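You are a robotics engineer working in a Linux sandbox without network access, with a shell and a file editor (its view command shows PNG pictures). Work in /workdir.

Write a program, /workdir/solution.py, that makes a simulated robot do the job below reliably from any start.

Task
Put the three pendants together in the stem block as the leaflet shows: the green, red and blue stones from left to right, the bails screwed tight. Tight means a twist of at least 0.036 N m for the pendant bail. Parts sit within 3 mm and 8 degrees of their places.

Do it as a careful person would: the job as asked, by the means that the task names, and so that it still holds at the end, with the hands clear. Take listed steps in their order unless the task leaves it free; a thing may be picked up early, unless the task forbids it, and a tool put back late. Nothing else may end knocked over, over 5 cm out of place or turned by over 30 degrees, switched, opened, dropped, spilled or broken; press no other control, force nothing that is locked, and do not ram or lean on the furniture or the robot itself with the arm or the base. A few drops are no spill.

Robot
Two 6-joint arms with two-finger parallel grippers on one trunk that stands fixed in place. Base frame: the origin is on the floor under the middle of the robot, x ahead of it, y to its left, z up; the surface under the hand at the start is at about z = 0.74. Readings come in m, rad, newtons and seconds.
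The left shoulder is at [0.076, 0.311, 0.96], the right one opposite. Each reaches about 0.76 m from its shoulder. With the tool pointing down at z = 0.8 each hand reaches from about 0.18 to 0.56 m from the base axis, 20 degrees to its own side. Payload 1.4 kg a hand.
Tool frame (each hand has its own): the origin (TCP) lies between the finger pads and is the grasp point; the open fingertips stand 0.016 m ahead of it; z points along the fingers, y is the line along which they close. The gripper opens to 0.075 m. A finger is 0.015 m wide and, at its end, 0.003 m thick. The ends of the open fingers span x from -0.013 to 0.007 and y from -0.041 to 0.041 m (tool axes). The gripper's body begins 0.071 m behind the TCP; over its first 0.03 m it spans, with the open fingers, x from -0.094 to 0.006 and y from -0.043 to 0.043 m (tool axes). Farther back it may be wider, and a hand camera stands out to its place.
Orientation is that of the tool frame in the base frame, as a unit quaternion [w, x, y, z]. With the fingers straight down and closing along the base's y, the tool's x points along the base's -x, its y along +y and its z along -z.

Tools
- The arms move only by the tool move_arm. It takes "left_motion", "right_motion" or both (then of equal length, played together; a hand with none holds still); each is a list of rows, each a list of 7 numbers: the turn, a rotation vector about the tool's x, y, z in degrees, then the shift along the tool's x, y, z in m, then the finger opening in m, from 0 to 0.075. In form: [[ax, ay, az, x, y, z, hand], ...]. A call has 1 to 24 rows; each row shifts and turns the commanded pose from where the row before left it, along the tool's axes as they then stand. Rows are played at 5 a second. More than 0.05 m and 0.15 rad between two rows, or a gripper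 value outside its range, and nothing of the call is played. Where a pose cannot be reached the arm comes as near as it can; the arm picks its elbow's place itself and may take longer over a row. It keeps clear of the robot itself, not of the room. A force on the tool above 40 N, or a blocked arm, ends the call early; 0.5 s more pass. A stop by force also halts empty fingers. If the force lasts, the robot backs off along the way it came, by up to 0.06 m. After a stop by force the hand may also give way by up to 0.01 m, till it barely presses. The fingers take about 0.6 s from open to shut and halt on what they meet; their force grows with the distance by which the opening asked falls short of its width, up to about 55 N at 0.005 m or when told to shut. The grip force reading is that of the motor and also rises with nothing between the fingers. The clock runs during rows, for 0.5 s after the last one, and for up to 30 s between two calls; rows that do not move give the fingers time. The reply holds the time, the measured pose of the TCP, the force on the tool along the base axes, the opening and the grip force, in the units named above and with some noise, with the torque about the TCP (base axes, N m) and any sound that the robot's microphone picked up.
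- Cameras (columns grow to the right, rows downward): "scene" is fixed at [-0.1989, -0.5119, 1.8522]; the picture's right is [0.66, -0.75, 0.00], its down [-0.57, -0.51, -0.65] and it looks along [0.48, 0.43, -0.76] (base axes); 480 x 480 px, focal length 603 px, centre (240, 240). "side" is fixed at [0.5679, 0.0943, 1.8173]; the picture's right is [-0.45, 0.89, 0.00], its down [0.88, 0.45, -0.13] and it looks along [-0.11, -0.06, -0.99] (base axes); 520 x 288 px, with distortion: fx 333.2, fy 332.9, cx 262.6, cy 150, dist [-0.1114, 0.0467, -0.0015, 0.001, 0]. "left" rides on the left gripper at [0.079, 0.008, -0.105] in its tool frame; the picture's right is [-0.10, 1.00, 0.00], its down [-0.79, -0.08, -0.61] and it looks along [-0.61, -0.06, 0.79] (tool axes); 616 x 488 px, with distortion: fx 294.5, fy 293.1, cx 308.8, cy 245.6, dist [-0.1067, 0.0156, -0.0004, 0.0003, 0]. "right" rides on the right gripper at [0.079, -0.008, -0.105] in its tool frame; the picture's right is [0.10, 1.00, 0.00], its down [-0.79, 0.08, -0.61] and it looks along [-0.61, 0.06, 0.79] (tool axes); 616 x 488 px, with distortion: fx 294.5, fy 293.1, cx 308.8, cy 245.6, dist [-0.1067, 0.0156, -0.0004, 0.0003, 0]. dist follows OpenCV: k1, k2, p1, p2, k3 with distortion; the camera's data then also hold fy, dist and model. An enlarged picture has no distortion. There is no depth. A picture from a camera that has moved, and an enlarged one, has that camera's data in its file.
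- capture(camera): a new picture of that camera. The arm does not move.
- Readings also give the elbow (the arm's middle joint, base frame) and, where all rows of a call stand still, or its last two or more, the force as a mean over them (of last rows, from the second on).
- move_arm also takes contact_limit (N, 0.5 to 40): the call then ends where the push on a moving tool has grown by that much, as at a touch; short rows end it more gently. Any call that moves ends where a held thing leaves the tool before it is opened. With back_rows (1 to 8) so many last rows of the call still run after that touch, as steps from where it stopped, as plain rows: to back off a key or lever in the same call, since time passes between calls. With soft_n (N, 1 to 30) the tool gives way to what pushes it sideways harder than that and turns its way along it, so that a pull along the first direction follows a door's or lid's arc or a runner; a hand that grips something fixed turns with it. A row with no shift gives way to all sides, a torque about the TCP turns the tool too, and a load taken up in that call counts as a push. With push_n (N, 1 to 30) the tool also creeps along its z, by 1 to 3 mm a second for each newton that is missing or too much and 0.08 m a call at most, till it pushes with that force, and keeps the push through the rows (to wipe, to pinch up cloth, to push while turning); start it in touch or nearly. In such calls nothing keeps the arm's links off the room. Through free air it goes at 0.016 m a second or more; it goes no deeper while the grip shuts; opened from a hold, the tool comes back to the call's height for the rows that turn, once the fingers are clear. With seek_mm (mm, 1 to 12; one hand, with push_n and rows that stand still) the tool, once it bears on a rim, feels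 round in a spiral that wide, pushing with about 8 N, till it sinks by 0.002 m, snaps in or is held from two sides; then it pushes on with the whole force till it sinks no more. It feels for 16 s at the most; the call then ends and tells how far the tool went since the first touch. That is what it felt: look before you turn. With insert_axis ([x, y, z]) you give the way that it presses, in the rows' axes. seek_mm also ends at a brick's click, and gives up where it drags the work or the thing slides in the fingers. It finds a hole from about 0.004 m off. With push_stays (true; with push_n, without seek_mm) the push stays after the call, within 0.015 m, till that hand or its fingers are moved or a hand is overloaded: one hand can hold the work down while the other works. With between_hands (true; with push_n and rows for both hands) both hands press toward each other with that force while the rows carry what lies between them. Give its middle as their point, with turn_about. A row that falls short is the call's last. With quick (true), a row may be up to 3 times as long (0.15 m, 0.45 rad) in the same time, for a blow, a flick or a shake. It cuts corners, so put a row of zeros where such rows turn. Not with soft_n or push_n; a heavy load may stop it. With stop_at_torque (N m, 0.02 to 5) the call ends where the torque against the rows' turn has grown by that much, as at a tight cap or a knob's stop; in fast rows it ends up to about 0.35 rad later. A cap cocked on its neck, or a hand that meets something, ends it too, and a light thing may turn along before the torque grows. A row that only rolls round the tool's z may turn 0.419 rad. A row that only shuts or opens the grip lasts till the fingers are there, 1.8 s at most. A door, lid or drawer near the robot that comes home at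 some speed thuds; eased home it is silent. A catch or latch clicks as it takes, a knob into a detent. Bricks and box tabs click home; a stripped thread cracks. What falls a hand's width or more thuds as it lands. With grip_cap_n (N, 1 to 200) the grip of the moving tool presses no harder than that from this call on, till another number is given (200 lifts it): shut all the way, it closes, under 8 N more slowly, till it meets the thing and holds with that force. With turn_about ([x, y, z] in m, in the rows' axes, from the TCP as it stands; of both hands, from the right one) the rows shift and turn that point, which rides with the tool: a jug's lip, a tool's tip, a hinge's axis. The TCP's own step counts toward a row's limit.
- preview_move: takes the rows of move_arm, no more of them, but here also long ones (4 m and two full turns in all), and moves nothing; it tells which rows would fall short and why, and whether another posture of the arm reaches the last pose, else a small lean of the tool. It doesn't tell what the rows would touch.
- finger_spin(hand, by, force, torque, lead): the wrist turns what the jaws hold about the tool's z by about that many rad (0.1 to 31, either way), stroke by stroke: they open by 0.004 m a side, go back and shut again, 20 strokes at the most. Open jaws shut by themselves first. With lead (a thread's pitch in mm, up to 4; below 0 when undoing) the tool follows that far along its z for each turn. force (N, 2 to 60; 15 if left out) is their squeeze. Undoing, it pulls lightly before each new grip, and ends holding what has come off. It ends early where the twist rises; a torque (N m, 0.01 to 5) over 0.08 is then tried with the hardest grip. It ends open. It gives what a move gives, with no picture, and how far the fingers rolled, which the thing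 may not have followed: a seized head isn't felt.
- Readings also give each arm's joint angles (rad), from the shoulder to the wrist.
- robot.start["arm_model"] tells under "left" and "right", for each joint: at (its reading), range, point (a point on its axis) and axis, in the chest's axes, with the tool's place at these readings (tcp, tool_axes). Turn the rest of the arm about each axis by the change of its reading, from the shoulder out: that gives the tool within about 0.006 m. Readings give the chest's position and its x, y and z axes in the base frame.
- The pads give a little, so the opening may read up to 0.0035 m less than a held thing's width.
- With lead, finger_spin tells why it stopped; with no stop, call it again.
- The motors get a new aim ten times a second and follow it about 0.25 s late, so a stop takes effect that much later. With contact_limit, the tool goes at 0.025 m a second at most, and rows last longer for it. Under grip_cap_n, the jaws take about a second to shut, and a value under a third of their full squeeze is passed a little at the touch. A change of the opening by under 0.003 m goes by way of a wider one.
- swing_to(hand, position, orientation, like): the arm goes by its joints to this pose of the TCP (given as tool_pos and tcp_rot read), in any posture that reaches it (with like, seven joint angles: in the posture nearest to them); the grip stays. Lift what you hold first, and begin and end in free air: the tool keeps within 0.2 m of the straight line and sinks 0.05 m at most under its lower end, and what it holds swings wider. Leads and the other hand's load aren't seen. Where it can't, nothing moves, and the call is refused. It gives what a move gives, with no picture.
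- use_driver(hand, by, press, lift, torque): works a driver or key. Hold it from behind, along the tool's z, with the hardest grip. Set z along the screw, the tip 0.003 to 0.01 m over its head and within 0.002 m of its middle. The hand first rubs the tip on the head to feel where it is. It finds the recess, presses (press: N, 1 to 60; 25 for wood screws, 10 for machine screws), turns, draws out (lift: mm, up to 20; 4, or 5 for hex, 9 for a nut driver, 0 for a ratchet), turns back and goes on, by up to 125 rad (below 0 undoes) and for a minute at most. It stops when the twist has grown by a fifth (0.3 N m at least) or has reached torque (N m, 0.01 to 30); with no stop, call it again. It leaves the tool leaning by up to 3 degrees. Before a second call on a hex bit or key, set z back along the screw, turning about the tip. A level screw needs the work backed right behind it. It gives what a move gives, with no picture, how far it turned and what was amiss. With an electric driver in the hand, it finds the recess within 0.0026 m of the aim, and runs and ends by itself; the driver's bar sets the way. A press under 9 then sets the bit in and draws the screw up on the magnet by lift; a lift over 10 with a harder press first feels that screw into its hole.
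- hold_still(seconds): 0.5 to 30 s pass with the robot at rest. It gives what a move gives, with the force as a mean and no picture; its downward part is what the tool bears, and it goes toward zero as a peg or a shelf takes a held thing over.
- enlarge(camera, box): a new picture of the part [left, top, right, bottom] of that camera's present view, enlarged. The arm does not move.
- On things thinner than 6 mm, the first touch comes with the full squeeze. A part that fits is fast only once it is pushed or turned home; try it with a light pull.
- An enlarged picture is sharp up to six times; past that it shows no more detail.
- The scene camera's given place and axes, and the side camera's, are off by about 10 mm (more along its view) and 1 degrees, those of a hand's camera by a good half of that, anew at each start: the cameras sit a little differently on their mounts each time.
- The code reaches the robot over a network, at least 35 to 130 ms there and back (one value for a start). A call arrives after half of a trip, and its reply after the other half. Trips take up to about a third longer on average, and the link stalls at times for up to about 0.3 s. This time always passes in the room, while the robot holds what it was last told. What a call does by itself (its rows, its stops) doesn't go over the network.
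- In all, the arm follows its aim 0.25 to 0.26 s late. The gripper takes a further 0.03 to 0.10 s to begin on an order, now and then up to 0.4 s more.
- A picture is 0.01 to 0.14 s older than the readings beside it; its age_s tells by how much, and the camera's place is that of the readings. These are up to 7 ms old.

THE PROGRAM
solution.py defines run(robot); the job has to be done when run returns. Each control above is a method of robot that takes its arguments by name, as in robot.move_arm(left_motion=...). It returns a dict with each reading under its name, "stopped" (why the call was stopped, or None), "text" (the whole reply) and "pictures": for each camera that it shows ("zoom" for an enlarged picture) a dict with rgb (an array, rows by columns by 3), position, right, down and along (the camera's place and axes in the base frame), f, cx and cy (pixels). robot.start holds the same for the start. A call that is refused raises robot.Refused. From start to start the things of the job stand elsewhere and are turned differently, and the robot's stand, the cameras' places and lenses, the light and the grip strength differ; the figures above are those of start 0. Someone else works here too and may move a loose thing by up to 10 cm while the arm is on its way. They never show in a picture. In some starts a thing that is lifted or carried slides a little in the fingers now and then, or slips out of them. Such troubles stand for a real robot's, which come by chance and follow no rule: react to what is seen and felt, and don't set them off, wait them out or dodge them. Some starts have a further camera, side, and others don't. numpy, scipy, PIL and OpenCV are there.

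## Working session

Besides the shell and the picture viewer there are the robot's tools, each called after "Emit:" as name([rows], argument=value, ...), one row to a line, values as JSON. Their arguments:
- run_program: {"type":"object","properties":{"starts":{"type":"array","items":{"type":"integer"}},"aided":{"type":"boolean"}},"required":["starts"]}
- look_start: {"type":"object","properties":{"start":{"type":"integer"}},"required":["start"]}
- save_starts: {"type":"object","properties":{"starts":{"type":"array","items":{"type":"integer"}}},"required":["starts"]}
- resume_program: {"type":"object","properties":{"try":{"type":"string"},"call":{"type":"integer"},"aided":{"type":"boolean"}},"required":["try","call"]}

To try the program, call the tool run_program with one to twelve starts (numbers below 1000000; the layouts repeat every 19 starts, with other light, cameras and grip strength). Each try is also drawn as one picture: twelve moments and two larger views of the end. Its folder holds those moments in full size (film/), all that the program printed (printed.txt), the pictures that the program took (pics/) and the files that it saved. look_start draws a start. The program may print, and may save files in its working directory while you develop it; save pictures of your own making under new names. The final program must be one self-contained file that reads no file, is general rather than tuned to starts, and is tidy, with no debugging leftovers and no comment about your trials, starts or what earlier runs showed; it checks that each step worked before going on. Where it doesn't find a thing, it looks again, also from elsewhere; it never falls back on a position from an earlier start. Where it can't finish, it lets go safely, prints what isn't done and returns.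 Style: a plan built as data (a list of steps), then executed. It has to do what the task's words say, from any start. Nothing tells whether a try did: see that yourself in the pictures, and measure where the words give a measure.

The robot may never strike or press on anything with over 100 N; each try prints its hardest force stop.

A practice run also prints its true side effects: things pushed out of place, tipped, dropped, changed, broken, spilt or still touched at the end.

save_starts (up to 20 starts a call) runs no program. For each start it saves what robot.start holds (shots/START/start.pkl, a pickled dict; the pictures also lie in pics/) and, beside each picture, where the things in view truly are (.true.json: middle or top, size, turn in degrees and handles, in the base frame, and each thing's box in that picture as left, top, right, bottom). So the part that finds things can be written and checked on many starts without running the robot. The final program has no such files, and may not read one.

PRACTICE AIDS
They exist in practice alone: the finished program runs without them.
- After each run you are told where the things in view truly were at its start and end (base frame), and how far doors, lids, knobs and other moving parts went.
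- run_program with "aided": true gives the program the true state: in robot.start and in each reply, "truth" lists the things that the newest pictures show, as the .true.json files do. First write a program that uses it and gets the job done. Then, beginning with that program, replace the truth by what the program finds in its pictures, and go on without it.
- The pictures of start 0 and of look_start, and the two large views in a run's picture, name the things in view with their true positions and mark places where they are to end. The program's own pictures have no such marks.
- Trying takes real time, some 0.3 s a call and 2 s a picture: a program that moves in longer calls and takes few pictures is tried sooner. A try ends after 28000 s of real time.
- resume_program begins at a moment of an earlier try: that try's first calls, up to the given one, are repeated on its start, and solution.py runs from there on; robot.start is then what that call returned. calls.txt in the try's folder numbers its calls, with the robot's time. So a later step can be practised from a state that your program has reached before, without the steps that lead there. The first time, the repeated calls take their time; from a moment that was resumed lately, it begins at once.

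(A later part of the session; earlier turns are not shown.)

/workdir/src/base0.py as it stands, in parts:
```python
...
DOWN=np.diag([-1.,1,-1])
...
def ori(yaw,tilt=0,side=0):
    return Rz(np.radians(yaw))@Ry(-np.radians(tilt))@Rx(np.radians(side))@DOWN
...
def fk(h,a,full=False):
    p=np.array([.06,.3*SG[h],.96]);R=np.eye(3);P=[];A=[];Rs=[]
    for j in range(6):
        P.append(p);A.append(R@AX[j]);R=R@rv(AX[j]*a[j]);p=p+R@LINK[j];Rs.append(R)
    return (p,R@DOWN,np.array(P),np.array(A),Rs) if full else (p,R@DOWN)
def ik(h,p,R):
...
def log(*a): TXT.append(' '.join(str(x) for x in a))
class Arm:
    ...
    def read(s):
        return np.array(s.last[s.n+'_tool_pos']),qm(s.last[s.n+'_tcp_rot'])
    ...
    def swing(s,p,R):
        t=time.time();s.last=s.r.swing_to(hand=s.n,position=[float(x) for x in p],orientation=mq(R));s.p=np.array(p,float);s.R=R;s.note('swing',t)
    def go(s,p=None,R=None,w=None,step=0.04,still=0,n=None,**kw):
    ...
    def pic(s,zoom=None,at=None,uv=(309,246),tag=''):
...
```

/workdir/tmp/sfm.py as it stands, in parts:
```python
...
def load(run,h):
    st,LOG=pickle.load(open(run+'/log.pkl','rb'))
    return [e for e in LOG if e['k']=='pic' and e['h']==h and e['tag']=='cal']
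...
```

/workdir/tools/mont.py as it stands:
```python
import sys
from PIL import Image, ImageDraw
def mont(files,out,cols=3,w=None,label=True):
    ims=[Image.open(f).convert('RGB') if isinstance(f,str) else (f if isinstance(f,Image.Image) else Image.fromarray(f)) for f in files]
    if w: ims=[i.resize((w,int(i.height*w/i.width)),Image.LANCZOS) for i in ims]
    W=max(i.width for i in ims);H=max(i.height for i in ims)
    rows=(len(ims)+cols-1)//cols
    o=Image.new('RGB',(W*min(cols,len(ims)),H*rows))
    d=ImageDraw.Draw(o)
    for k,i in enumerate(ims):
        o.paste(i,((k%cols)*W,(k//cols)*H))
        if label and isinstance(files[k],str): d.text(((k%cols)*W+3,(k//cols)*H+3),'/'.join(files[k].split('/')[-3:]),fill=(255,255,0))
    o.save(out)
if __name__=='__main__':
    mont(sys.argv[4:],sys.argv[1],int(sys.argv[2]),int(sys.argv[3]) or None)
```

```bash
cd /workdir; cat src/base0.py - > solution.py <<'E'
def main(robot):
    L=Arm(robot,'left');R=Arm(robot,'right')
    L.swing([0.25,0.47,0.96],DOWN);R.swing([0.25,-0.42,0.96],DOWN)
    def look(A,X,yaw,tilt,d,z,tag):
        Rr=ori(yaw,tilt);X=np.array(X)
        A.go(X-Rr@[-.6*d,0,.8*d],Rr,still=2);A.pic(tag='w');A.pic(z,at=X,tag=tag)
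    L.go([.45,.27,.88],ori(0,0))
    look(L,[.595,.27,.78],0,15,.05,4,'stem');look(L,[.595,.27,.78],0,-15,.14,6,'stem')
    look(L,[.53,.27,.765],0,-25,.10,4.5,'cup');look(L,[.53,.27,.765],0,35,.08,4.5,'cup')
    look(L,[.413,.183,.746],-20,-30,.05,6,'stone');look(L,[.413,.183,.746],-20,35,.08,6,'stone')
    L.go([.36,.05,.85],ori(-40,0))
    look(L,[.437,-.021,.76],-32,-25,.06,6,'socket');look(L,[.437,-.021,.76],-32,0,.05,6,'socket')
    L.go([.3,.3,.9],ori(0,0))
    R.go([.45,-.25,.88],ori(0,0))
    look(R,[.57,-.25,.767],0,-15,.12,5,'dome');look(R,[.57,-.25,.767],0,35,.08,4.5,'dome')
    R.go([.35,-.25,.85],ori(0,0))
    look(R,[.408,-.277,.752],0,-30,.06,6,'bail');look(R,[.408,-.277,.752],0,35,.09,6,'bail');look(R,[.432,-.183,.761],0,0,.05,6,'bail');look(R,[.432,-.183,.761],45,35,.09,6,'bail')
    R.go([.35,-.05,.85],ori(45,0))
    look(R,[.437,-.021,.75],58,30,.12,2,'block')
    # the fingers from the side
    R.go([.35,-.1,.93],ori(90,50));L.go([.35,.03,.93],ori(0,0),w=0.02,still=3)
    R.pic(tag='w');R.pic(3,at=[.35,.03,.95],tag='side');R.pic(6,at=[.35,.03,.93],tag='side')
    R.go([.3,-.35,.93],ori(0,0))
    L.go([.437,-.021,.83],ori(-32,0),w=.075);L.go([.437,-.021,.766],step=.01,still=2);L.pic(tag='w')
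    L.go(w=0.0,still=4);L.go([.437,-.021,.80],step=.005,still=3);L.pic(tag='w')
    L.go([.35,0.02,.80],ori(-32-70,0),step=.01,still=3);L.go([.35,0.02,.766],step=.005,still=3);L.go(w=.075,still=3);L.go([.35,.02,.85]);L.pic(tag='w')
    L.go([.25,.4,.95],DOWN)
E
```

```text
(no output)
```

Emit:
run_program(starts=[9])

```text
start 9: the program ran to its end; ended at 66 s after 65 calls; force stops 0; side effects: none; picture: runs/006_start9/film.png
truly, at the start (base frame, m): stem block middle [0.437, -0.021, 0.75], turned 148.0 degrees; pendant stem middle [0.595, 0.34, 0.774], turned -90.0 degrees; pierced dome middle [0.53, 0.34, 0.765], turned -90.0 degrees; green stone bead middle [0.655, 0.3, 0.746], turned -126.0 degrees; pierced dome middle [0.57, -0.18, 0.767], turned -90.0 degrees; pendant stem middle [0.595, 0.27, 0.774], turned -90.0 degrees; pierced dome middle [0.53, 0.27, 0.765], turned -90.0 degrees; red stone bead middle [0.523, -0.022, 0.746], turned 55.0 degrees; pierced dome middle [0.57, -0.25, 0.767], turned -90.0 degrees; pendant stem middle [0.595, 0.2, 0.774], turned -90.0 degrees; pierced dome middle [0.53, 0.2, 0.765], turned -90.0 degrees; blue stone bead middle [0.413, 0.183, 0.746], turned 171.0 degrees; pierced dome middle [0.57, -0.32, 0.767], turned -90.0 degrees; pendant bail middle [0.432, -0.183, 0.761], turned 46.0 degrees; pendant bail middle [0.408, -0.277, 0.752], turned -169.0 degrees; pendant bail middle [0.555, -0.379, 0.752], turned 152.0 degrees
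truly, at the end (base frame, m): stem block middle [0.437, -0.021, 0.75], turned 148.0 degrees; pendant stem middle [0.595, 0.34, 0.774], turned -90.0 degrees; pierced dome middle [0.53, 0.34, 0.765], turned -90.0 degrees; green stone bead middle [0.655, 0.3, 0.746], turned -126.0 degrees; pierced dome middle [0.57, -0.18, 0.767], turned -90.0 degrees; pendant stem middle [0.595, 0.27, 0.774], turned -90.0 degrees; pierced dome middle [0.53, 0.27, 0.765], turned -90.0 degrees; red stone bead middle [0.523, -0.022, 0.746], turned 55.0 degrees; pierced dome middle [0.57, -0.25, 0.767], turned -90.0 degrees; pendant stem middle [0.595, 0.2, 0.774], turned -90.0 degrees; pierced dome middle [0.53, 0.2, 0.765], turned -90.0 degrees; pierced dome middle [0.57, -0.32, 0.767], turned -90.0 degrees; pendant bail middle [0.432, -0.183, 0.761], turned 46.0 degrees; pendant bail middle [0.408, -0.277, 0.752], turned -169.0 degrees; pendant bail middle [0.555, -0.379, 0.752], turned 152.0 degrees; dome board middle [0.53, -0.25, 0.756], turned -90.0 degrees
```

```bash
cd /workdir; d=$(ls -d runs/* | tail -1); tail -10 $d/log.txt; grep unreach $d/log.txt; cat > tmp/v.py <<E
import pickle,sys;sys.path.insert(0,'tools')
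from mont import mont
st,LOG=pickle.load(open('$d/log.pkl','rb'))
P=[e for e in LOG if e['k']=='pic' and e['tag']!='w']
for e in P: print(e['tag'],e['c']['f'],e['c']['cx'],e['c']['cy'])
W=[e for e in LOG if e['k']=='pic']
print(W[0]['c']['along'],W[1]['c']['along'])
mont([e['c']['rgb'][::-1,::-1] for e in P[:9]],'tmp/m.png',3)
mont([e['c']['rgb'][::-1,::-1] for e in P[9:]+[W[-6]]],'tmp/m2.png',3)
E
python tmp/v.py
```

```text
r go t=45.9 real 3.2 cmd [ 0.3  -0.35  0.93] err [-1.   0.2 -1.1] [-2. -5. 10. -8.  9. 14.] None [-4.2, 2.6, -1.5] 0.075 0.0
unreachable [ 0.437 -0.021  0.83 ]
l go t=50.8 real 6.2 cmd [ 0.437 -0.021  0.766] err [ 3.7  1.9 13. ] [   0. -154.  248. -159.   24.   17.] None [-7.2, 4.8, 1.4] 0.0199 0.0
l go t=52.7 real 1.8 cmd [ 0.437 -0.021  0.766] err [ 5.2  1.2 12.7] [   0. -154.  250. -166.   26.   17.] None [-2.3, 1.2, 0.9] 0.0 38.3
unreachable [ 0.437 -0.021  0.8  ]
l go t=56.5 real 4.0 cmd [0.35 0.02 0.8 ] err [ 2.4  4.8 -7.5] [ -2. -19.  71. -89.  38.  30.] None [3.3, -3.8, -1.2] 0.0 38.4
l go t=59.1 real 3.0 cmd [0.35  0.02  0.766] err [ 7.1 -0.3 10. ] [ -2. -53.  53. -65.  38.  26.] None [-0.5, -0.1, 5.5] 0.0 39.2
l go t=61.3 real 2.0 cmd [0.35  0.02  0.766] err [21.9 -6.9 16.5] [   5.  -60.   39. -100.   64.   19.] None [2.5, -1.9, 2.7] 0.0747 0.0
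l go t=62.4 real 1.2 cmd [0.35 0.02 0.85] err [  1.8   9.4 -10.4] [  -2.  -37.  111. -110.   50.   17.] None [-1.4, 1.3, -1.6] 0.075 0.1
l go t=65.7 real 2.8 cmd [0.25 0.4  0.95] err [-14.6   4.4 -16.8] [  67.  -89.  138. -105.  -35.  -48.] None [-1.2, -1.4, -1.1] 0.075 0.0
unreachable [0.5428 0.27   0.9099]
unreachable [0.5094 0.27   0.8629]
unreachable [ 0.4265 -0.0145  0.8187]
unreachable [ 0.5253 -0.25    0.8784]
unreachable [ 0.437 -0.021  0.83 ]
unreachable [ 0.437 -0.021  0.8  ]
stem 1155.6 279.0 262.2
stem 1732.0 262.1 271.4
cup 1247.1 325.1 725.0
cup 1296.7 268.8 221.8
stone 1749.4 363.8 298.4
stone 1754.9 324.8 232.3
socket 1748.5 367.3 105.2
socket 1727.9 387.0 336.9
dome 1440.8 379.6 126.5
dome 1308.3 341.2 269.0
bail 1732.0 342.5 265.1
bail 1730.0 354.3 253.2
bail 1754.9 306.7 280.8
bail 1752.7 354.8 244.3
block 555.0 324.6 238.6
side 850.0 345.7 131.7
side 1750.6 372.9 153.7
[ 0.7901 -0.0631 -0.6097] [ 0.7901 -0.0631 -0.6097]
```

View /workdir/tmp/m.png

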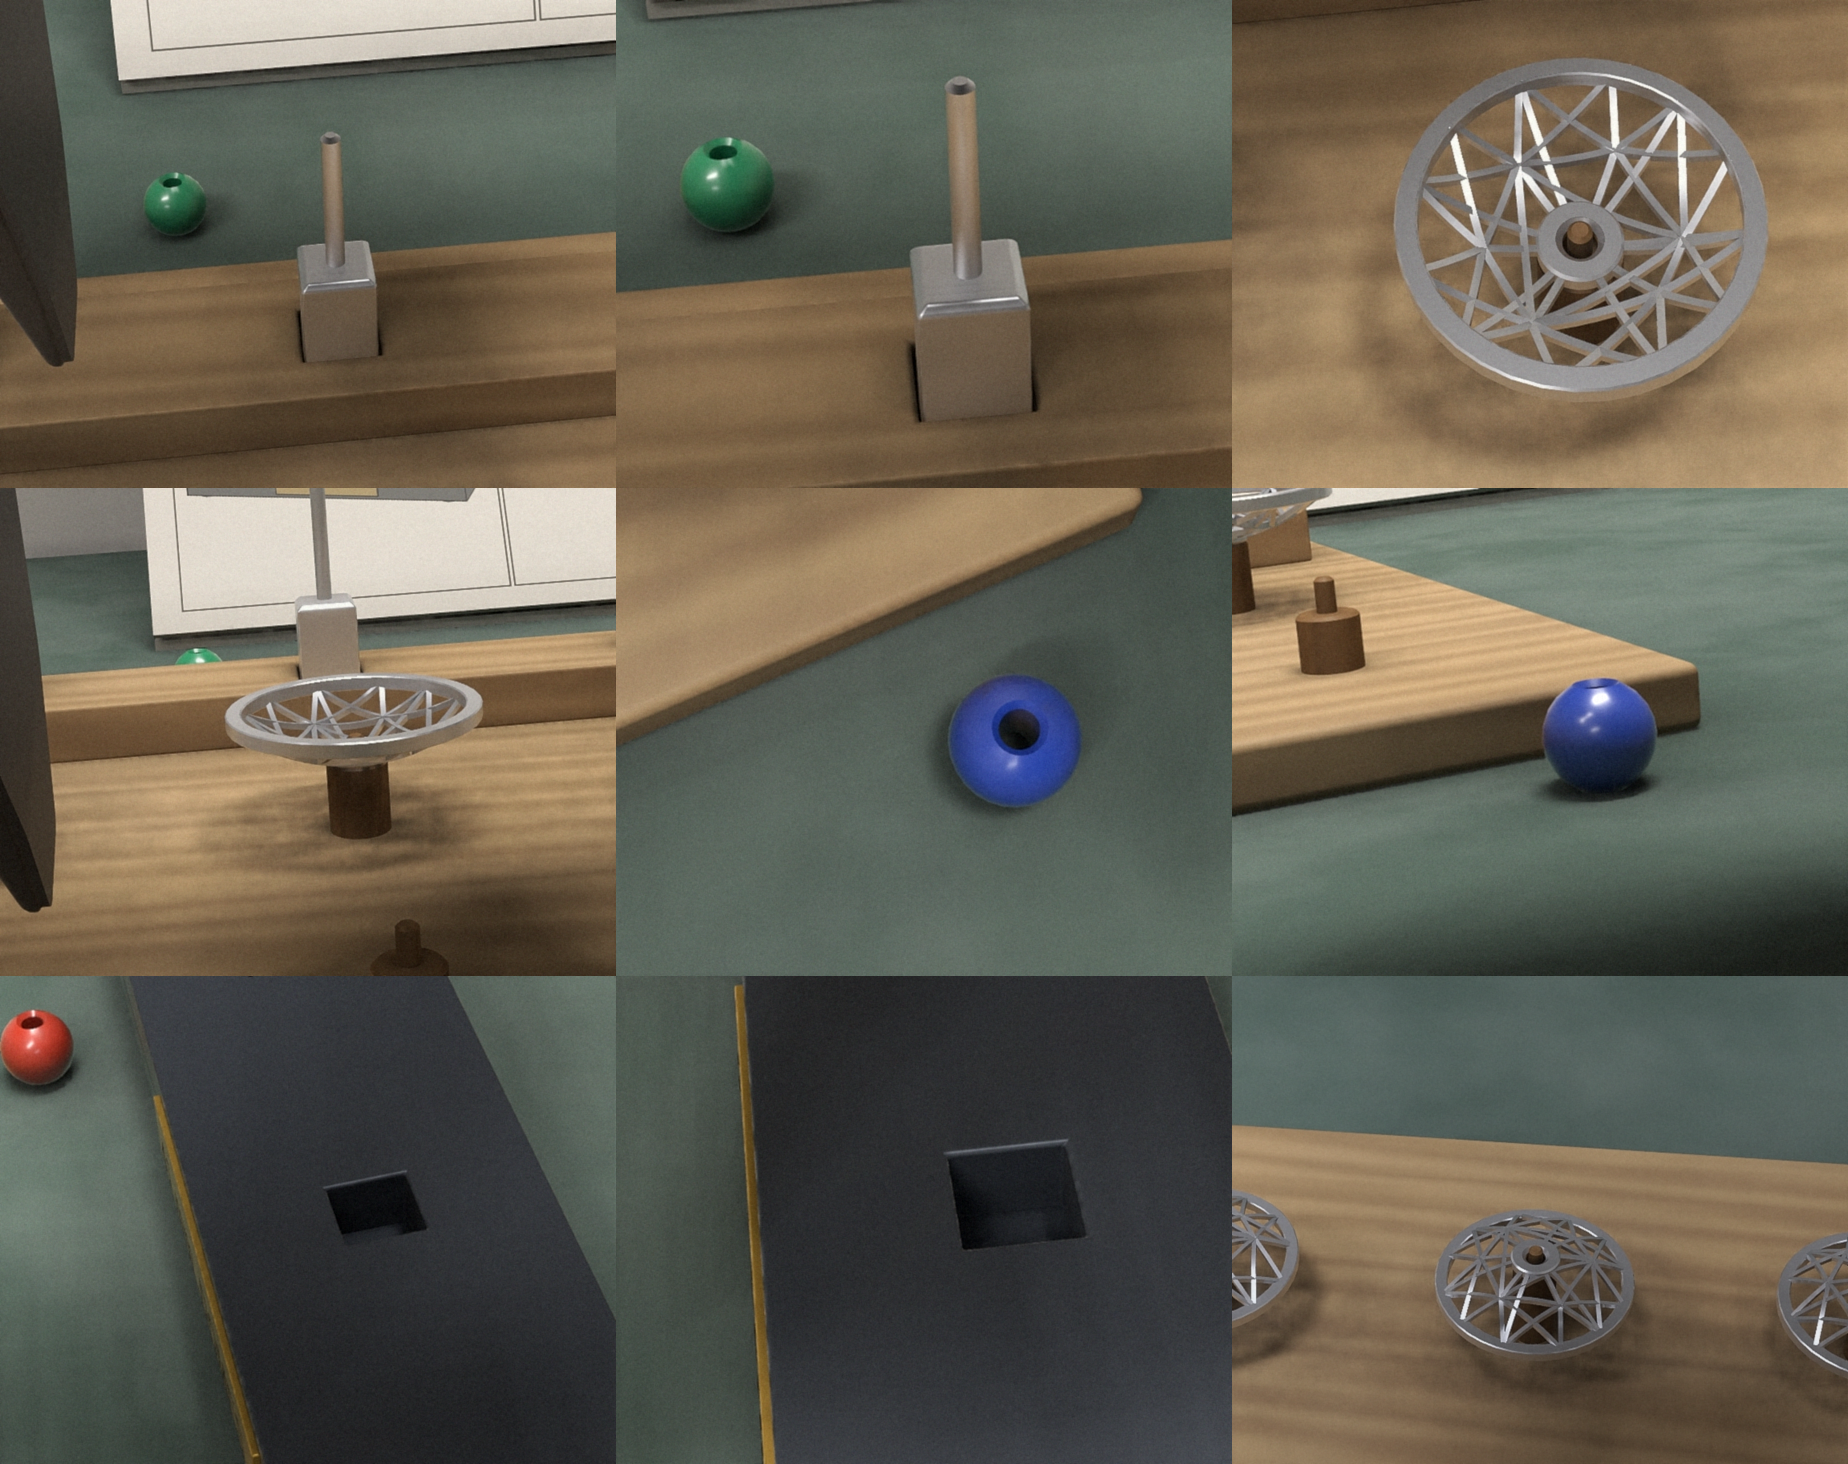

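View /workdir/tmp/m2.png

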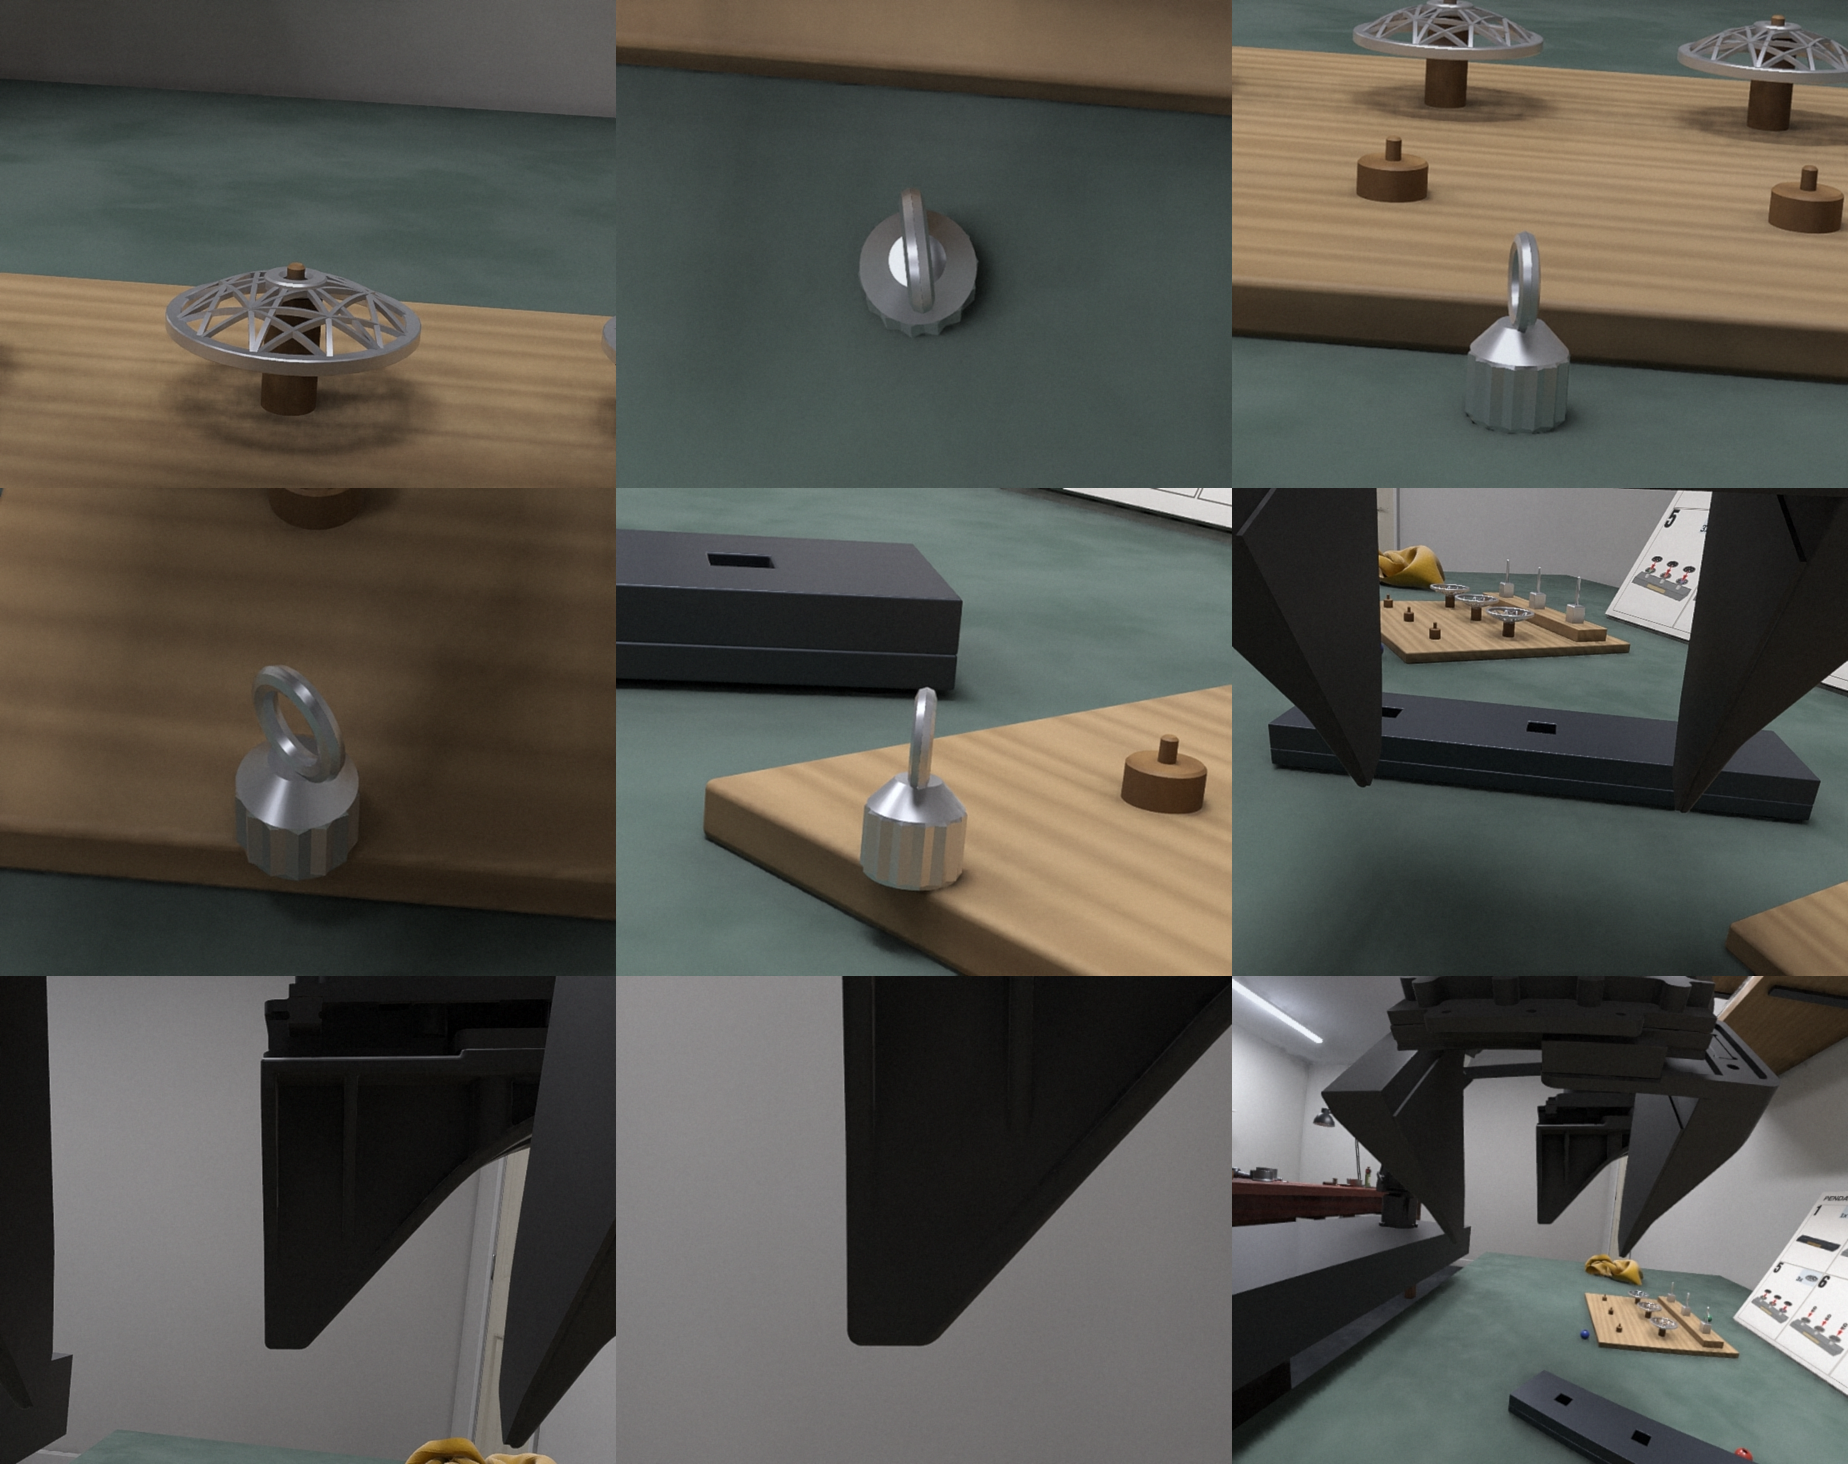

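```bash
cd /workdir; cat src/base0.py - > solution.py <<'E'
def main(robot):
    L=Arm(robot,'left');R=Arm(robot,'right')
    L.swing([0.25,0.47,0.96],DOWN);R.swing([0.25,-0.42,0.96],DOWN)
    def extra(r): log('   ',{k:v for k,v in r.items() if not k.startswith(('left','right','chest','t','pict','stopped'))})
    L.go([.3,.25,.78],DOWN,w=.02,still=2)
    for d in(.745,.735,.725):
        extra(L.go([.3,.25,d],step=.005,still=2));extra(L.go(still=1));L.go([.3,.25,.78],still=2)
    L.swing([.3,.25,.80],DOWN)
    extra(L.go([.3,.25,.73],step=.005,contact_limit=5));extra(L.go(still=1));L.go([.3,.25,.78],still=2)
    L.swing([.33,.2,.85],DOWN)
    T=ori(-32,20)
    L.go([.437,-.021,.83],T,w=.075);L.go([.437,-.021,.763],step=.01,still=2);L.pic(tag='w')
    extra(L.go(w=0.0,still=4));extra(L.go([.437,-.021,.80],step=.005,still=3));L.pic(tag='w')
    if L.read()[0][2]>.775:
        L.go([.35,0.02,.80],ori(-32-70,20),step=.01,still=3);L.go([.35,0.02,.766],step=.005,still=3)
    else: L.go([.437,-.021,.763],step=.01,still=2)
    L.go(w=.075,still=3);L.go(L.p+[0,0,.08]);L.pic(tag='w')
    L.go([.25,.4,.95],DOWN)
    r=robot.preview_move(left_motion=[[0,0,0,-.4,0,0,.075]]);log(r['text'])
E
```

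```text
(no output)
```

Emit:
run_program(starts=[9])

```text
start 9: the program ran to its end; ended at 44 s after 29 calls; force stops 0; side effects: none; picture: runs/007_start9/film.png
truly, at the start (base frame, m): stem block middle [0.437, -0.021, 0.75], turned 148.0 degrees; pendant stem middle [0.595, 0.34, 0.774], turned -90.0 degrees; pierced dome middle [0.53, 0.34, 0.765], turned -90.0 degrees; green stone bead middle [0.655, 0.3, 0.746], turned -126.0 degrees; pierced dome middle [0.57, -0.18, 0.767], turned -90.0 degrees; pendant stem middle [0.595, 0.27, 0.774], turned -90.0 degrees; pierced dome middle [0.53, 0.27, 0.765], turned -90.0 degrees; red stone bead middle [0.523, -0.022, 0.746], turned 55.0 degrees; pierced dome middle [0.57, -0.25, 0.767], turned -90.0 degrees; pendant stem middle [0.595, 0.2, 0.774], turned -90.0 degrees; pierced dome middle [0.53, 0.2, 0.765], turned -90.0 degrees; blue stone bead middle [0.413, 0.183, 0.746], turned 171.0 degrees; pierced dome middle [0.57, -0.32, 0.767], turned -90.0 degrees; pendant bail middle [0.432, -0.183, 0.761], turned 46.0 degrees; pendant bail middle [0.408, -0.277, 0.752], turned -169.0 degrees; pendant bail middle [0.555, -0.379, 0.752], turned 152.0 degrees
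truly, at the end (base frame, m): stem block middle [0.432, -0.017, 0.75], turned 148.0 degrees; pendant stem middle [0.595, 0.34, 0.774], turned -90.0 degrees; pierced dome middle [0.53, 0.34, 0.765], turned -90.0 degrees; green stone bead middle [0.655, 0.3, 0.746], turned -126.0 degrees; pierced dome middle [0.57, -0.18, 0.767], turned -90.0 degrees; pendant stem middle [0.595, 0.27, 0.774], turned -90.0 degrees; pierced dome middle [0.53, 0.27, 0.765], turned -90.0 degrees; red stone bead middle [0.523, -0.022, 0.746], turned 55.0 degrees; pierced dome middle [0.57, -0.25, 0.767], turned -90.0 degrees; pendant stem middle [0.595, 0.2, 0.774], turned -90.0 degrees; pierced dome middle [0.53, 0.2, 0.765], turned -90.0 degrees; pierced dome middle [0.57, -0.32, 0.767], turned -90.0 degrees; pendant bail middle [0.432, -0.183, 0.761], turned 46.0 degrees; pendant bail middle [0.408, -0.277, 0.752], turned -169.0 degrees; pendant bail middle [0.555, -0.379, 0.752], turned 152.0 degrees; stone board middle [0.53, 0.27, 0.752], turned -90.0 degrees
```

```bash
cd /workdir; d=$(ls -d runs/* | tail -1); cat $d/log.txt
```

```text
l swing t=0.9 real 1.2 cmd [0.25 0.47 0.96] err [ 1.1  0.5 -0.9] [-3. 14. -8.  4.  7. 10.] None [3.8, 1.2, 1.9] 0.075 0.1
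r swing t=1.8 real 1.2 cmd [ 0.25 -0.42  0.96] err [ 3.7 -3.9  0.1] [ -4.  14. -13.  -5.  -3.   4.] None [3.2, -2.0, 1.6] 0.075 0.1
l go t=4.3 real 2.7 cmd [0.3  0.25 0.78] err [-2.8  1.1  0.6] [  8.  -3.   5.   7. -11. -10.] None [-2.7, 0.3, 0.7] 0.0199 0.0
l go t=6.9 real 2.2 cmd [0.3   0.25  0.745] err [ 2.4 -0.5 10.1] [  5. -33.  -8.  35. -11.  -6.] None [-2.1, 1.2, 10.0] 0.0198 0.1
    {}
l go t=7.8 real 1.4 cmd [0.3   0.25  0.745] err [ 2.4 -0.5 10.1] [  5. -33. -10.  35. -11.  -6.] None [-1.4, 0.6, 10.0] 0.0198 0.1
    {}
l go t=9.0 real 1.1 cmd [0.3  0.25 0.78] err [-4.6  0.2 -4.9] [  3.  17.   6.  -5. -11.  -5.] None [0.1, 0.4, -2.1] 0.0199 0.0
l go t=12.0 real 2.9 cmd [0.3   0.25  0.735] err [ 2.4 -1.3 20. ] [  3. -67. -15.  74. -11.  -3.] None [-2.3, 0.9, 18.6] 0.0198 0.0
    {}
l go t=12.9 real 1.4 cmd [0.3   0.25  0.735] err [ 2.4 -1.3 20. ] [  3. -67. -15.  74. -11.  -3.] None [-2.8, 2.0, 18.7] 0.0198 0.1
    {}
l go t=14.3 real 1.1 cmd [0.3  0.25 0.78] err [-6.3  0.4 -3.4] [  3.   9.  12.  -2. -11.  -5.] None [-0.5, 0.3, -1.6] 0.0199 0.0
l go t=17.7 real 2.9 cmd [0.3   0.25  0.725] err [ 3.1 -1.3 29.1] [  3. -89. -32. 128. -11.  -3.] None [-1.6, 0.4, 28.3] 0.0198 0.0
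    {}
l go t=18.6 real 1.7 cmd [0.3   0.25  0.725] err [ 3.1 -1.3 29.1] [  3. -89. -32. 130. -11.  -3.] None [-2.4, 1.6, 29.7] 0.0198 0.0
    {}
l go t=20.0 real 2.6 cmd [0.3  0.25 0.78] err [-0.6 -0.7 -1.5] [  3.   9.  -2.  -2. -11.  -3.] None [1.5, -0.1, -1.0] 0.0199 0.0
l swing t=20.8 real 0.7 cmd [0.3  0.25 0.8 ] err [-5.2 -0.1 -4.4] [  3.  12.  11.  -5. -11.  -3.] None [1.2, 0.3, -2.5] 0.0199 0.0
l go t=23.9 real 3.7 cmd [0.3  0.25 0.73] err [ 2.7 -1.  25.7] [  3. -89. -16.  98.  -7.  -3.] stopped in row 12 (left hand): the force on the tool changed by as much as was asked; the commanded pose now lies on the row's line, as far along as the tool got [-0.6, 0.0, 1.5] 0.0199 0.1
    {}
l go t=24.8 real 1.6 cmd [0.3  0.25 0.73] err [ 2.8 -1.1 25.7] [  3. -89. -16.  98.  -7.  -3.] None [1.5, -0.6, 0.5] 0.0199 0.1
    {}
l go t=26.2 real 1.5 cmd [0.3  0.25 0.78] err [-3.9  0.1 22.3] [  3. -65. -25. 103.  -7.  -3.] None [-0.8, -0.5, -2.7] 0.0199 0.1
l swing t=27.1 real 0.9 cmd [0.33 0.2  0.85] err [-1.4  0.5  0.9] [  4. -15.  15.  -9.  -9. -10.] None [-3.9, 0.5, 0.6] 0.0199 0.0
l go t=29.1 real 1.4 cmd [ 0.437 -0.021  0.83 ] err [-3.5  0.4  1.2] [ -2. -11.  15.  -2.  -2.  14.] None [-5.8, 5.4, 0.1] 0.075 0.1
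l go t=31.4 real 2.3 cmd [ 0.437 -0.021  0.763] err [ 0.6 -3.2  8.2] [ -2. -17.  -3.   7.  -4.   9.] None [-0.4, -0.1, 1.2] 0.075 0.1
l go t=33.7 real 2.6 cmd [ 0.437 -0.021  0.763] err [ 1.1 -2.5  6.9] [  0. -15.   1.   1.  -2.   5.] None [0.3, -1.3, 2.3] 0.055 50.5
    {}
l go t=36.4 real 3.4 cmd [ 0.437 -0.021  0.8  ] err [ -4.1   1.6 -27.6] [  0.  46.  29. -58.  -4.   5.] None [-1.5, 1.0, -10.3] 0.055 50.0
    {}
l go t=38.3 real 2.7 cmd [ 0.437 -0.021  0.763] err [-4.   1.3  7.7] [  0. -15.  -6.  38.  -8.   7.] None [0.1, -0.4, 4.8] 0.055 49.7
l go t=40.2 real 2.4 cmd [ 0.437 -0.021  0.763] err [-4.   1.5  8. ] [  1. -17.  -8.  40.  -9.   7.] None [0.0, -0.4, -0.3] 0.075 0.0
l go t=41.2 real 1.3 cmd [ 0.437 -0.021  0.843] err [-1.8  0.3 -8.4] [ 0. 18. -0. -2. -6.  5.] None [-0.9, 2.0, -1.6] 0.075 0.0
l go t=44.3 real 2.8 cmd [0.25 0.4  0.95] err [-1.8 -3.3 -4.4] [-6.  1. 17. -8. -2. 13.] None [-1.4, -0.3, -2.0] 0.075 0.0
left hand would fall short: row 1 (row 1: joint 4 at its end (1 is at the shoulder); short by 0.181 m and 0.0 rad; no clear posture reaches the last pose from here)
```

```bash
cd /workdir; cat src/base0.py - > solution.py <<'E'
def main(robot):
    L=Arm(robot,'left');R=Arm(robot,'right')
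    L.swing([.33,.2,.85],DOWN)
    T=ori(-32,20)
    L.go([.437,-.021,.83],T,w=.075);L.go([.437,-.021,.757],step=.01,still=2);L.pic(tag='w')
    L.go(w=0.0,still=4)
    for z in(.78,.79,.80,.81,.82,.83): L.go([.437,-.021,z],step=.005,still=3)
    L.pic(tag='w')
    L.go([.35,0.02,.82],ori(-32-70,20),step=.005,still=3);L.pic(tag='w');L.go([.35,0.02,.76],step=.005,still=3)
    L.go(w=.075,still=3);L.go(L.p+[0,0,.08]);L.pic(tag='w')
    L.go([.25,.4,.95],DOWN)
E
```

```text
(no output)
```

Emit:
run_program(starts=[9])

```text
start 9: the program ran to its end; ended at 33 s after 19 calls; force stops 0; side effects: none; picture: runs/008_start9/film.png
truly, at the start (base frame, m): stem block middle [0.437, -0.021, 0.75], turned 148.0 degrees; pendant stem middle [0.595, 0.34, 0.774], turned -90.0 degrees; pierced dome middle [0.53, 0.34, 0.765], turned -90.0 degrees; green stone bead middle [0.655, 0.3, 0.746], turned -126.0 degrees; pierced dome middle [0.57, -0.18, 0.767], turned -90.0 degrees; pendant stem middle [0.595, 0.27, 0.774], turned -90.0 degrees; pierced dome middle [0.53, 0.27, 0.765], turned -90.0 degrees; red stone bead middle [0.523, -0.022, 0.746], turned 55.0 degrees; pierced dome middle [0.57, -0.25, 0.767], turned -90.0 degrees; pendant stem middle [0.595, 0.2, 0.774], turned -90.0 degrees; pierced dome middle [0.53, 0.2, 0.765], turned -90.0 degrees; blue stone bead middle [0.413, 0.183, 0.746], turned 171.0 degrees; pierced dome middle [0.57, -0.32, 0.767], turned -90.0 degrees; pendant bail middle [0.432, -0.183, 0.761], turned 46.0 degrees; pendant bail middle [0.408, -0.277, 0.752], turned -169.0 degrees; pendant bail middle [0.555, -0.379, 0.752], turned 152.0 degrees
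truly, at the end (base frame, m): stem block middle [0.337, 0.045, 0.75], turned 78.0 degrees; pendant stem middle [0.595, 0.34, 0.774], turned -90.0 degrees; pierced dome middle [0.53, 0.34, 0.765], turned -90.0 degrees; pierced dome middle [0.57, -0.18, 0.767], turned -90.0 degrees; pendant stem middle [0.595, 0.27, 0.774], turned -90.0 degrees; pierced dome middle [0.53, 0.27, 0.765], turned -90.0 degrees; red stone bead middle [0.523, -0.022, 0.746], turned 55.0 degrees; pierced dome middle [0.57, -0.25, 0.767], turned -90.0 degrees; pendant stem middle [0.595, 0.2, 0.774], turned -90.0 degrees; pierced dome middle [0.53, 0.2, 0.765], turned -90.0 degrees; pierced dome middle [0.57, -0.32, 0.767], turned -90.0 degrees; pendant bail middle [0.432, -0.183, 0.761], turned 46.0 degrees; pendant bail middle [0.408, -0.277, 0.752], turned -169.0 degrees; pendant bail middle [0.555, -0.379, 0.752], turned 152.0 degrees; stone board middle [0.53, 0.27, 0.752], turned -90.0 degrees; polishing cloth middle [0.536, 0.597, 0.757], its own corners [[0.471, 0.656, 0.752], [0.448, 0.583, 0.75], [0.599, 0.577, 0.741], [0.587, 0.693, 0.741]], 25% lying open
```

```bash
cd /workdir; d=$(ls -d runs/* | tail -1); cat $d/log.txt
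```

```text
l swing t=1.4 real 1.6 cmd [0.33 0.2  0.85] err [4.  0.  5.3] [  6. -11.  -9.   3.  -7.  -6.] None [-0.8, -0.2, 2.3] 0.075 0.1
l go t=3.3 real 1.9 cmd [ 0.437 -0.021  0.83 ] err [-1.4  2.5  1.7] [  5. -11.  13.   2.  -8.   7.] None [-5.8, 6.1, -0.4] 0.075 0.0
l go t=5.9 real 2.1 cmd [ 0.437 -0.021  0.757] err [ 3.6 -3.3  9.2] [  3.  -9. -21.  17.  -6.   5.] None [0.2, -0.4, 2.1] 0.075 0.1
l go t=7.7 real 2.9 cmd [ 0.437 -0.021  0.757] err [ 3.1 -4.   7.7] [  3.  -9. -14.   7. -15.   2.] None [0.9, -0.2, 2.8] 0.0551 49.8
l go t=9.9 real 4.1 cmd [ 0.437 -0.021  0.78 ] err [  3.4  -3.6 -14.2] [  3.  31.   5. -52. -15.   2.] None [1.9, -1.6, -6.5] 0.0551 49.8
l go t=11.6 real 3.0 cmd [ 0.437 -0.021  0.79 ] err [  2.5  -2.9 -23.6] [  3.  48.  15. -71. -15.   2.] None [0.7, -0.4, -10.0] 0.0551 49.9
l go t=13.4 real 3.9 cmd [ 0.437 -0.021  0.8  ] err [ -2.6   1.  -32.5] [  3.  62.  19. -63. -15.   4.] None [0.4, -0.8, -11.4] 0.0551 50.2
l go t=15.2 real 3.4 cmd [ 0.437 -0.021  0.81 ] err [ -7.3   5.  -41.4] [  3.  77.  29. -57. -15.   5.] None [1.4, -0.4, -13.6] 0.0551 50.2
l go t=16.7 real 3.3 cmd [ 0.437 -0.021  0.82 ] err [-15.2  12.  -50.5] [  5.  89.  39. -34. -15.   5.] None [0.8, -1.0, -13.6] 0.0551 50.1
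l go t=18.5 real 4.1 cmd [ 0.437 -0.021  0.83 ] err [-21.9  18.  -59.5] [  5. 100.  55. -23. -15.   5.] None [0.1, 0.7, -16.0] 0.0551 50.2
l go t=23.7 real 9.6 cmd [0.35 0.02 0.82] err [-14.   17.  -42.3] [  5.  98.  25. -16.   8.   0.] None [4.1, -2.5, -16.5] 0.0551 49.7
l go t=27.4 real 5.2 cmd [0.35 0.02 0.76] err [-15.   16.4   6.9] [  2. -20.  -4. 112.  11.   0.] None [-3.7, 2.9, 7.4] 0.0551 49.9
l go t=28.9 real 1.9 cmd [0.35 0.02 0.76] err [-7.9  8.3  5.1] [ -0. -15.  -2.  63.   6.   2.] None [-2.2, 3.0, 2.7] 0.075 0.1
l go t=29.9 real 1.8 cmd [0.35 0.02 0.84] err [ 0.5  1.7 -5. ] [ 2. 12.  3. -6.  4. -1.] None [0.3, 0.3, -1.6] 0.075 0.1
l go t=33.1 real 3.9 cmd [0.25 0.4  0.95] err [-0.5 -3.2 -3.1] [-10.  -6.  17. -11.  -7.  -4.] None [-3.5, -2.2, -1.2] 0.075 0.1
```

```bash
cd /workdir; cat src/base0.py - > solution.py <<'E'
def main(robot):
    L=Arm(robot,'left');R=Arm(robot,'right')
    L.swing([0.25,0.47,0.96],DOWN);R.swing([0.25,-0.42,0.96],DOWN)
    for A,g in((L,1),(R,-1)):
        A.go([0.26,0.25*g,0.84],ori(0,-10),still=4);A.pic(tag='fing');A.pic(1,uv=(308,244),tag='fing1');A.pic(2.4,uv=(308,244),tag='fing2')
        A.go(w=.012,still=4);A.pic(1,uv=(308,244),tag='fing1');A.pic(2.4,uv=(308,244),tag='fing2');A.pic(6,uv=(308,220),tag='fing6')
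        A.go([0.3,0.12*g,0.97],ori(-120*g,5),still=2);A.pic(1,uv=(308,244),tag='beam')
        A.go([0.25,0.42*g,0.96],DOWN)
    R.go([.3,0,.83],ori(50,0),still=2)
    a=ik('right',R.p,R.R)
    for d in [3]*12+[-3]*18+[1]*4+[20]+[1]*12+[-25]+[-1]*12:
        a=a+d*1e-3*np.array([.5,1,-1,1,1,1]);p,Rr=fk('right',a);R.go(p,Rr);LOG[-1]['k']='step'
E
```

```text
(no output)
```

Emit:
run_program(starts=[2,8,9])

```text
start 2: the program ran to its end; ended at 79 s after 85 calls; force stops 0; side effects: none; picture: runs/009_start2/film.png
truly, at the start (base frame, m): stem block middle [0.493, 0.011, 0.75], turned -84.0 degrees; pendant stem middle [0.595, 0.34, 0.774], turned -90.0 degrees; pierced dome middle [0.53, 0.34, 0.765], turned -90.0 degrees; green stone bead middle [0.619, 0.135, 0.746], turned 34.0 degrees; pierced dome middle [0.563, -0.178, 0.767], turned -88.0 degrees; pendant stem middle [0.595, 0.27, 0.774], turned -90.0 degrees; pierced dome middle [0.53, 0.27, 0.765], turned -90.0 degrees; red stone bead middle [0.429, 0.094, 0.746], turned 46.0 degrees; pierced dome middle [0.565, -0.248, 0.767], turned -88.0 degrees; pendant stem middle [0.595, 0.2, 0.774], turned -90.0 degrees; pierced dome middle [0.53, 0.2, 0.765], turned -90.0 degrees; blue stone bead middle [0.416, 0.228, 0.746], turned -115.0 degrees; pierced dome middle [0.567, -0.318, 0.767], turned -88.0 degrees; pendant bail middle [0.444, -0.119, 0.746], turned 0.0 degrees; pendant bail middle [0.373, -0.208, 0.752], turned 165.0 degrees; pendant bail middle [0.377, -0.28, 0.752], turned 37.0 degrees
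truly, at the end (base frame, m): stem block middle [0.493, 0.011, 0.75], turned -84.0 degrees; pendant stem middle [0.595, 0.34, 0.774], turned -90.0 degrees; pierced dome middle [0.53, 0.34, 0.765], turned -90.0 degrees; green stone bead middle [0.619, 0.135, 0.746], turned 34.0 degrees; pierced dome middle [0.563, -0.178, 0.767], turned -88.0 degrees; pendant stem middle [0.595, 0.27, 0.774], turned -90.0 degrees; pierced dome middle [0.53, 0.27, 0.765], turned -90.0 degrees; red stone bead middle [0.429, 0.094, 0.746], turned 46.0 degrees; pierced dome middle [0.565, -0.248, 0.767], turned -88.0 degrees; pendant stem middle [0.595, 0.2, 0.774], turned -90.0 degrees; pierced dome middle [0.53, 0.2, 0.765], turned -90.0 degrees; blue stone bead middle [0.416, 0.228, 0.746], turned -115.0 degrees; pierced dome middle [0.567, -0.318, 0.767], turned -88.0 degrees; pendant bail middle [0.444, -0.119, 0.746], turned 0.0 degrees; pendant bail middle [0.373, -0.208, 0.752], turned 165.0 degrees; pendant bail middle [0.377, -0.28, 0.752], turned 37.0 degrees

start 8: the program ran to its end; ended at 79 s after 85 calls; force stops 0; side effects: none; picture: runs/009_start8/film.png
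truly, at the start (base frame, m): stem block middle [0.468, 0.01, 0.75], turned 179.0 degrees; pendant stem middle [0.595, 0.34, 0.774], turned -90.0 degrees; pierced dome middle [0.53, 0.34, 0.765], turned -90.0 degrees; green stone bead middle [0.689, 0.347, 0.746], turned -47.0 degrees; pierced dome middle [0.57, -0.18, 0.767], turned -90.0 degrees; pendant stem middle [0.595, 0.27, 0.774], turned -90.0 degrees; pierced dome middle [0.53, 0.27, 0.765], turned -90.0 degrees; red stone bead middle [0.435, 0.237, 0.755], turned 37.0 degrees; pierced dome middle [0.57, -0.25, 0.767], turned -90.0 degrees; pendant stem middle [0.595, 0.2, 0.774], turned -90.0 degrees; pierced dome middle [0.53, 0.2, 0.765], turned -90.0 degrees; blue stone bead middle [0.457, 0.397, 0.746], turned -119.0 degrees; pierced dome middle [0.57, -0.32, 0.767], turned -90.0 degrees; pendant bail middle [0.468, -0.119, 0.746], turned 14.0 degrees; pendant bail middle [0.418, -0.251, 0.752], turned -144.0 degrees; pendant bail middle [0.432, -0.334, 0.761], turned -146.0 degrees
truly, at the end (base frame, m): stem block middle [0.468, 0.01, 0.75], turned 179.0 degrees; pendant stem middle [0.595, 0.34, 0.774], turned -90.0 degrees; pierced dome middle [0.53, 0.34, 0.765], turned -90.0 degrees; green stone bead middle [0.689, 0.347, 0.746], turned -47.0 degrees; pierced dome middle [0.57, -0.18, 0.767], turned -90.0 degrees; pendant stem middle [0.595, 0.27, 0.774], turned -90.0 degrees; pierced dome middle [0.53, 0.27, 0.765], turned -90.0 degrees; red stone bead middle [0.435, 0.237, 0.755], turned 37.0 degrees; pierced dome middle [0.57, -0.25, 0.767], turned -90.0 degrees; pendant stem middle [0.595, 0.2, 0.774], turned -90.0 degrees; pierced dome middle [0.53, 0.2, 0.765], turned -90.0 degrees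; blue stone bead middle [0.457, 0.397, 0.746], turned -119.0 degrees; pierced dome middle [0.57, -0.32, 0.767], turned -90.0 degrees; pendant bail middle [0.468, -0.119, 0.746], turned 14.0 degrees; pendant bail middle [0.418, -0.251, 0.752], turned -144.0 degrees; pendant bail middle [0.432, -0.334, 0.761], turned -146.0 degrees

start 9: the program ran to its end; ended at 77 s after 85 calls; force stops 0; side effects: none; picture: runs/009_start9/film.png
truly, at the start (base frame, m): stem block middle [0.437, -0.021, 0.75], turned 148.0 degrees; pendant stem middle [0.595, 0.34, 0.774], turned -90.0 degrees; pierced dome middle [0.53, 0.34, 0.765], turned -90.0 degrees; green stone bead middle [0.655, 0.3, 0.746], turned -126.0 degrees; pierced dome middle [0.57, -0.18, 0.767], turned -90.0 degrees; pendant stem middle [0.595, 0.27, 0.774], turned -90.0 degrees; pierced dome middle [0.53, 0.27, 0.765], turned -90.0 degrees; red stone bead middle [0.523, -0.022, 0.746], turned 55.0 degrees; pierced dome middle [0.57, -0.25, 0.767], turned -90.0 degrees; pendant stem middle [0.595, 0.2, 0.774], turned -90.0 degrees; pierced dome middle [0.53, 0.2, 0.765], turned -90.0 degrees; blue stone bead middle [0.413, 0.183, 0.746], turned 171.0 degrees; pierced dome middle [0.57, -0.32, 0.767], turned -90.0 degrees; pendant bail middle [0.432, -0.183, 0.761], turned 46.0 degrees; pendant bail middle [0.408, -0.277, 0.752], turned -169.0 degrees; pendant bail middle [0.555, -0.379, 0.752], turned 152.0 degrees
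truly, at the end (base frame, m): stem block middle [0.437, -0.021, 0.75], turned 148.0 degrees; pendant stem middle [0.595, 0.34, 0.774], turned -90.0 degrees; pierced dome middle [0.53, 0.34, 0.765], turned -90.0 degrees; pierced dome middle [0.57, -0.18, 0.767], turned -90.0 degrees; pendant stem middle [0.595, 0.27, 0.774], turned -90.0 degrees; pierced dome middle [0.53, 0.27, 0.765], turned -90.0 degrees; red stone bead middle [0.523, -0.022, 0.746], turned 55.0 degrees; pierced dome middle [0.57, -0.25, 0.767], turned -90.0 degrees; pendant stem middle [0.595, 0.2, 0.774], turned -90.0 degrees; pierced dome middle [0.53, 0.2, 0.765], turned -90.0 degrees; blue stone bead middle [0.413, 0.183, 0.746], turned 171.0 degrees; pierced dome middle [0.57, -0.32, 0.767], turned -90.0 degrees; pendant bail middle [0.432, -0.183, 0.761], turned 46.0 degrees; pendant bail middle [0.408, -0.277, 0.752], turned -169.0 degrees; pendant bail middle [0.555, -0.379, 0.752], turned 152.0 degrees; dome board middle [0.53, -0.25, 0.756], turned -90.0 degrees
```

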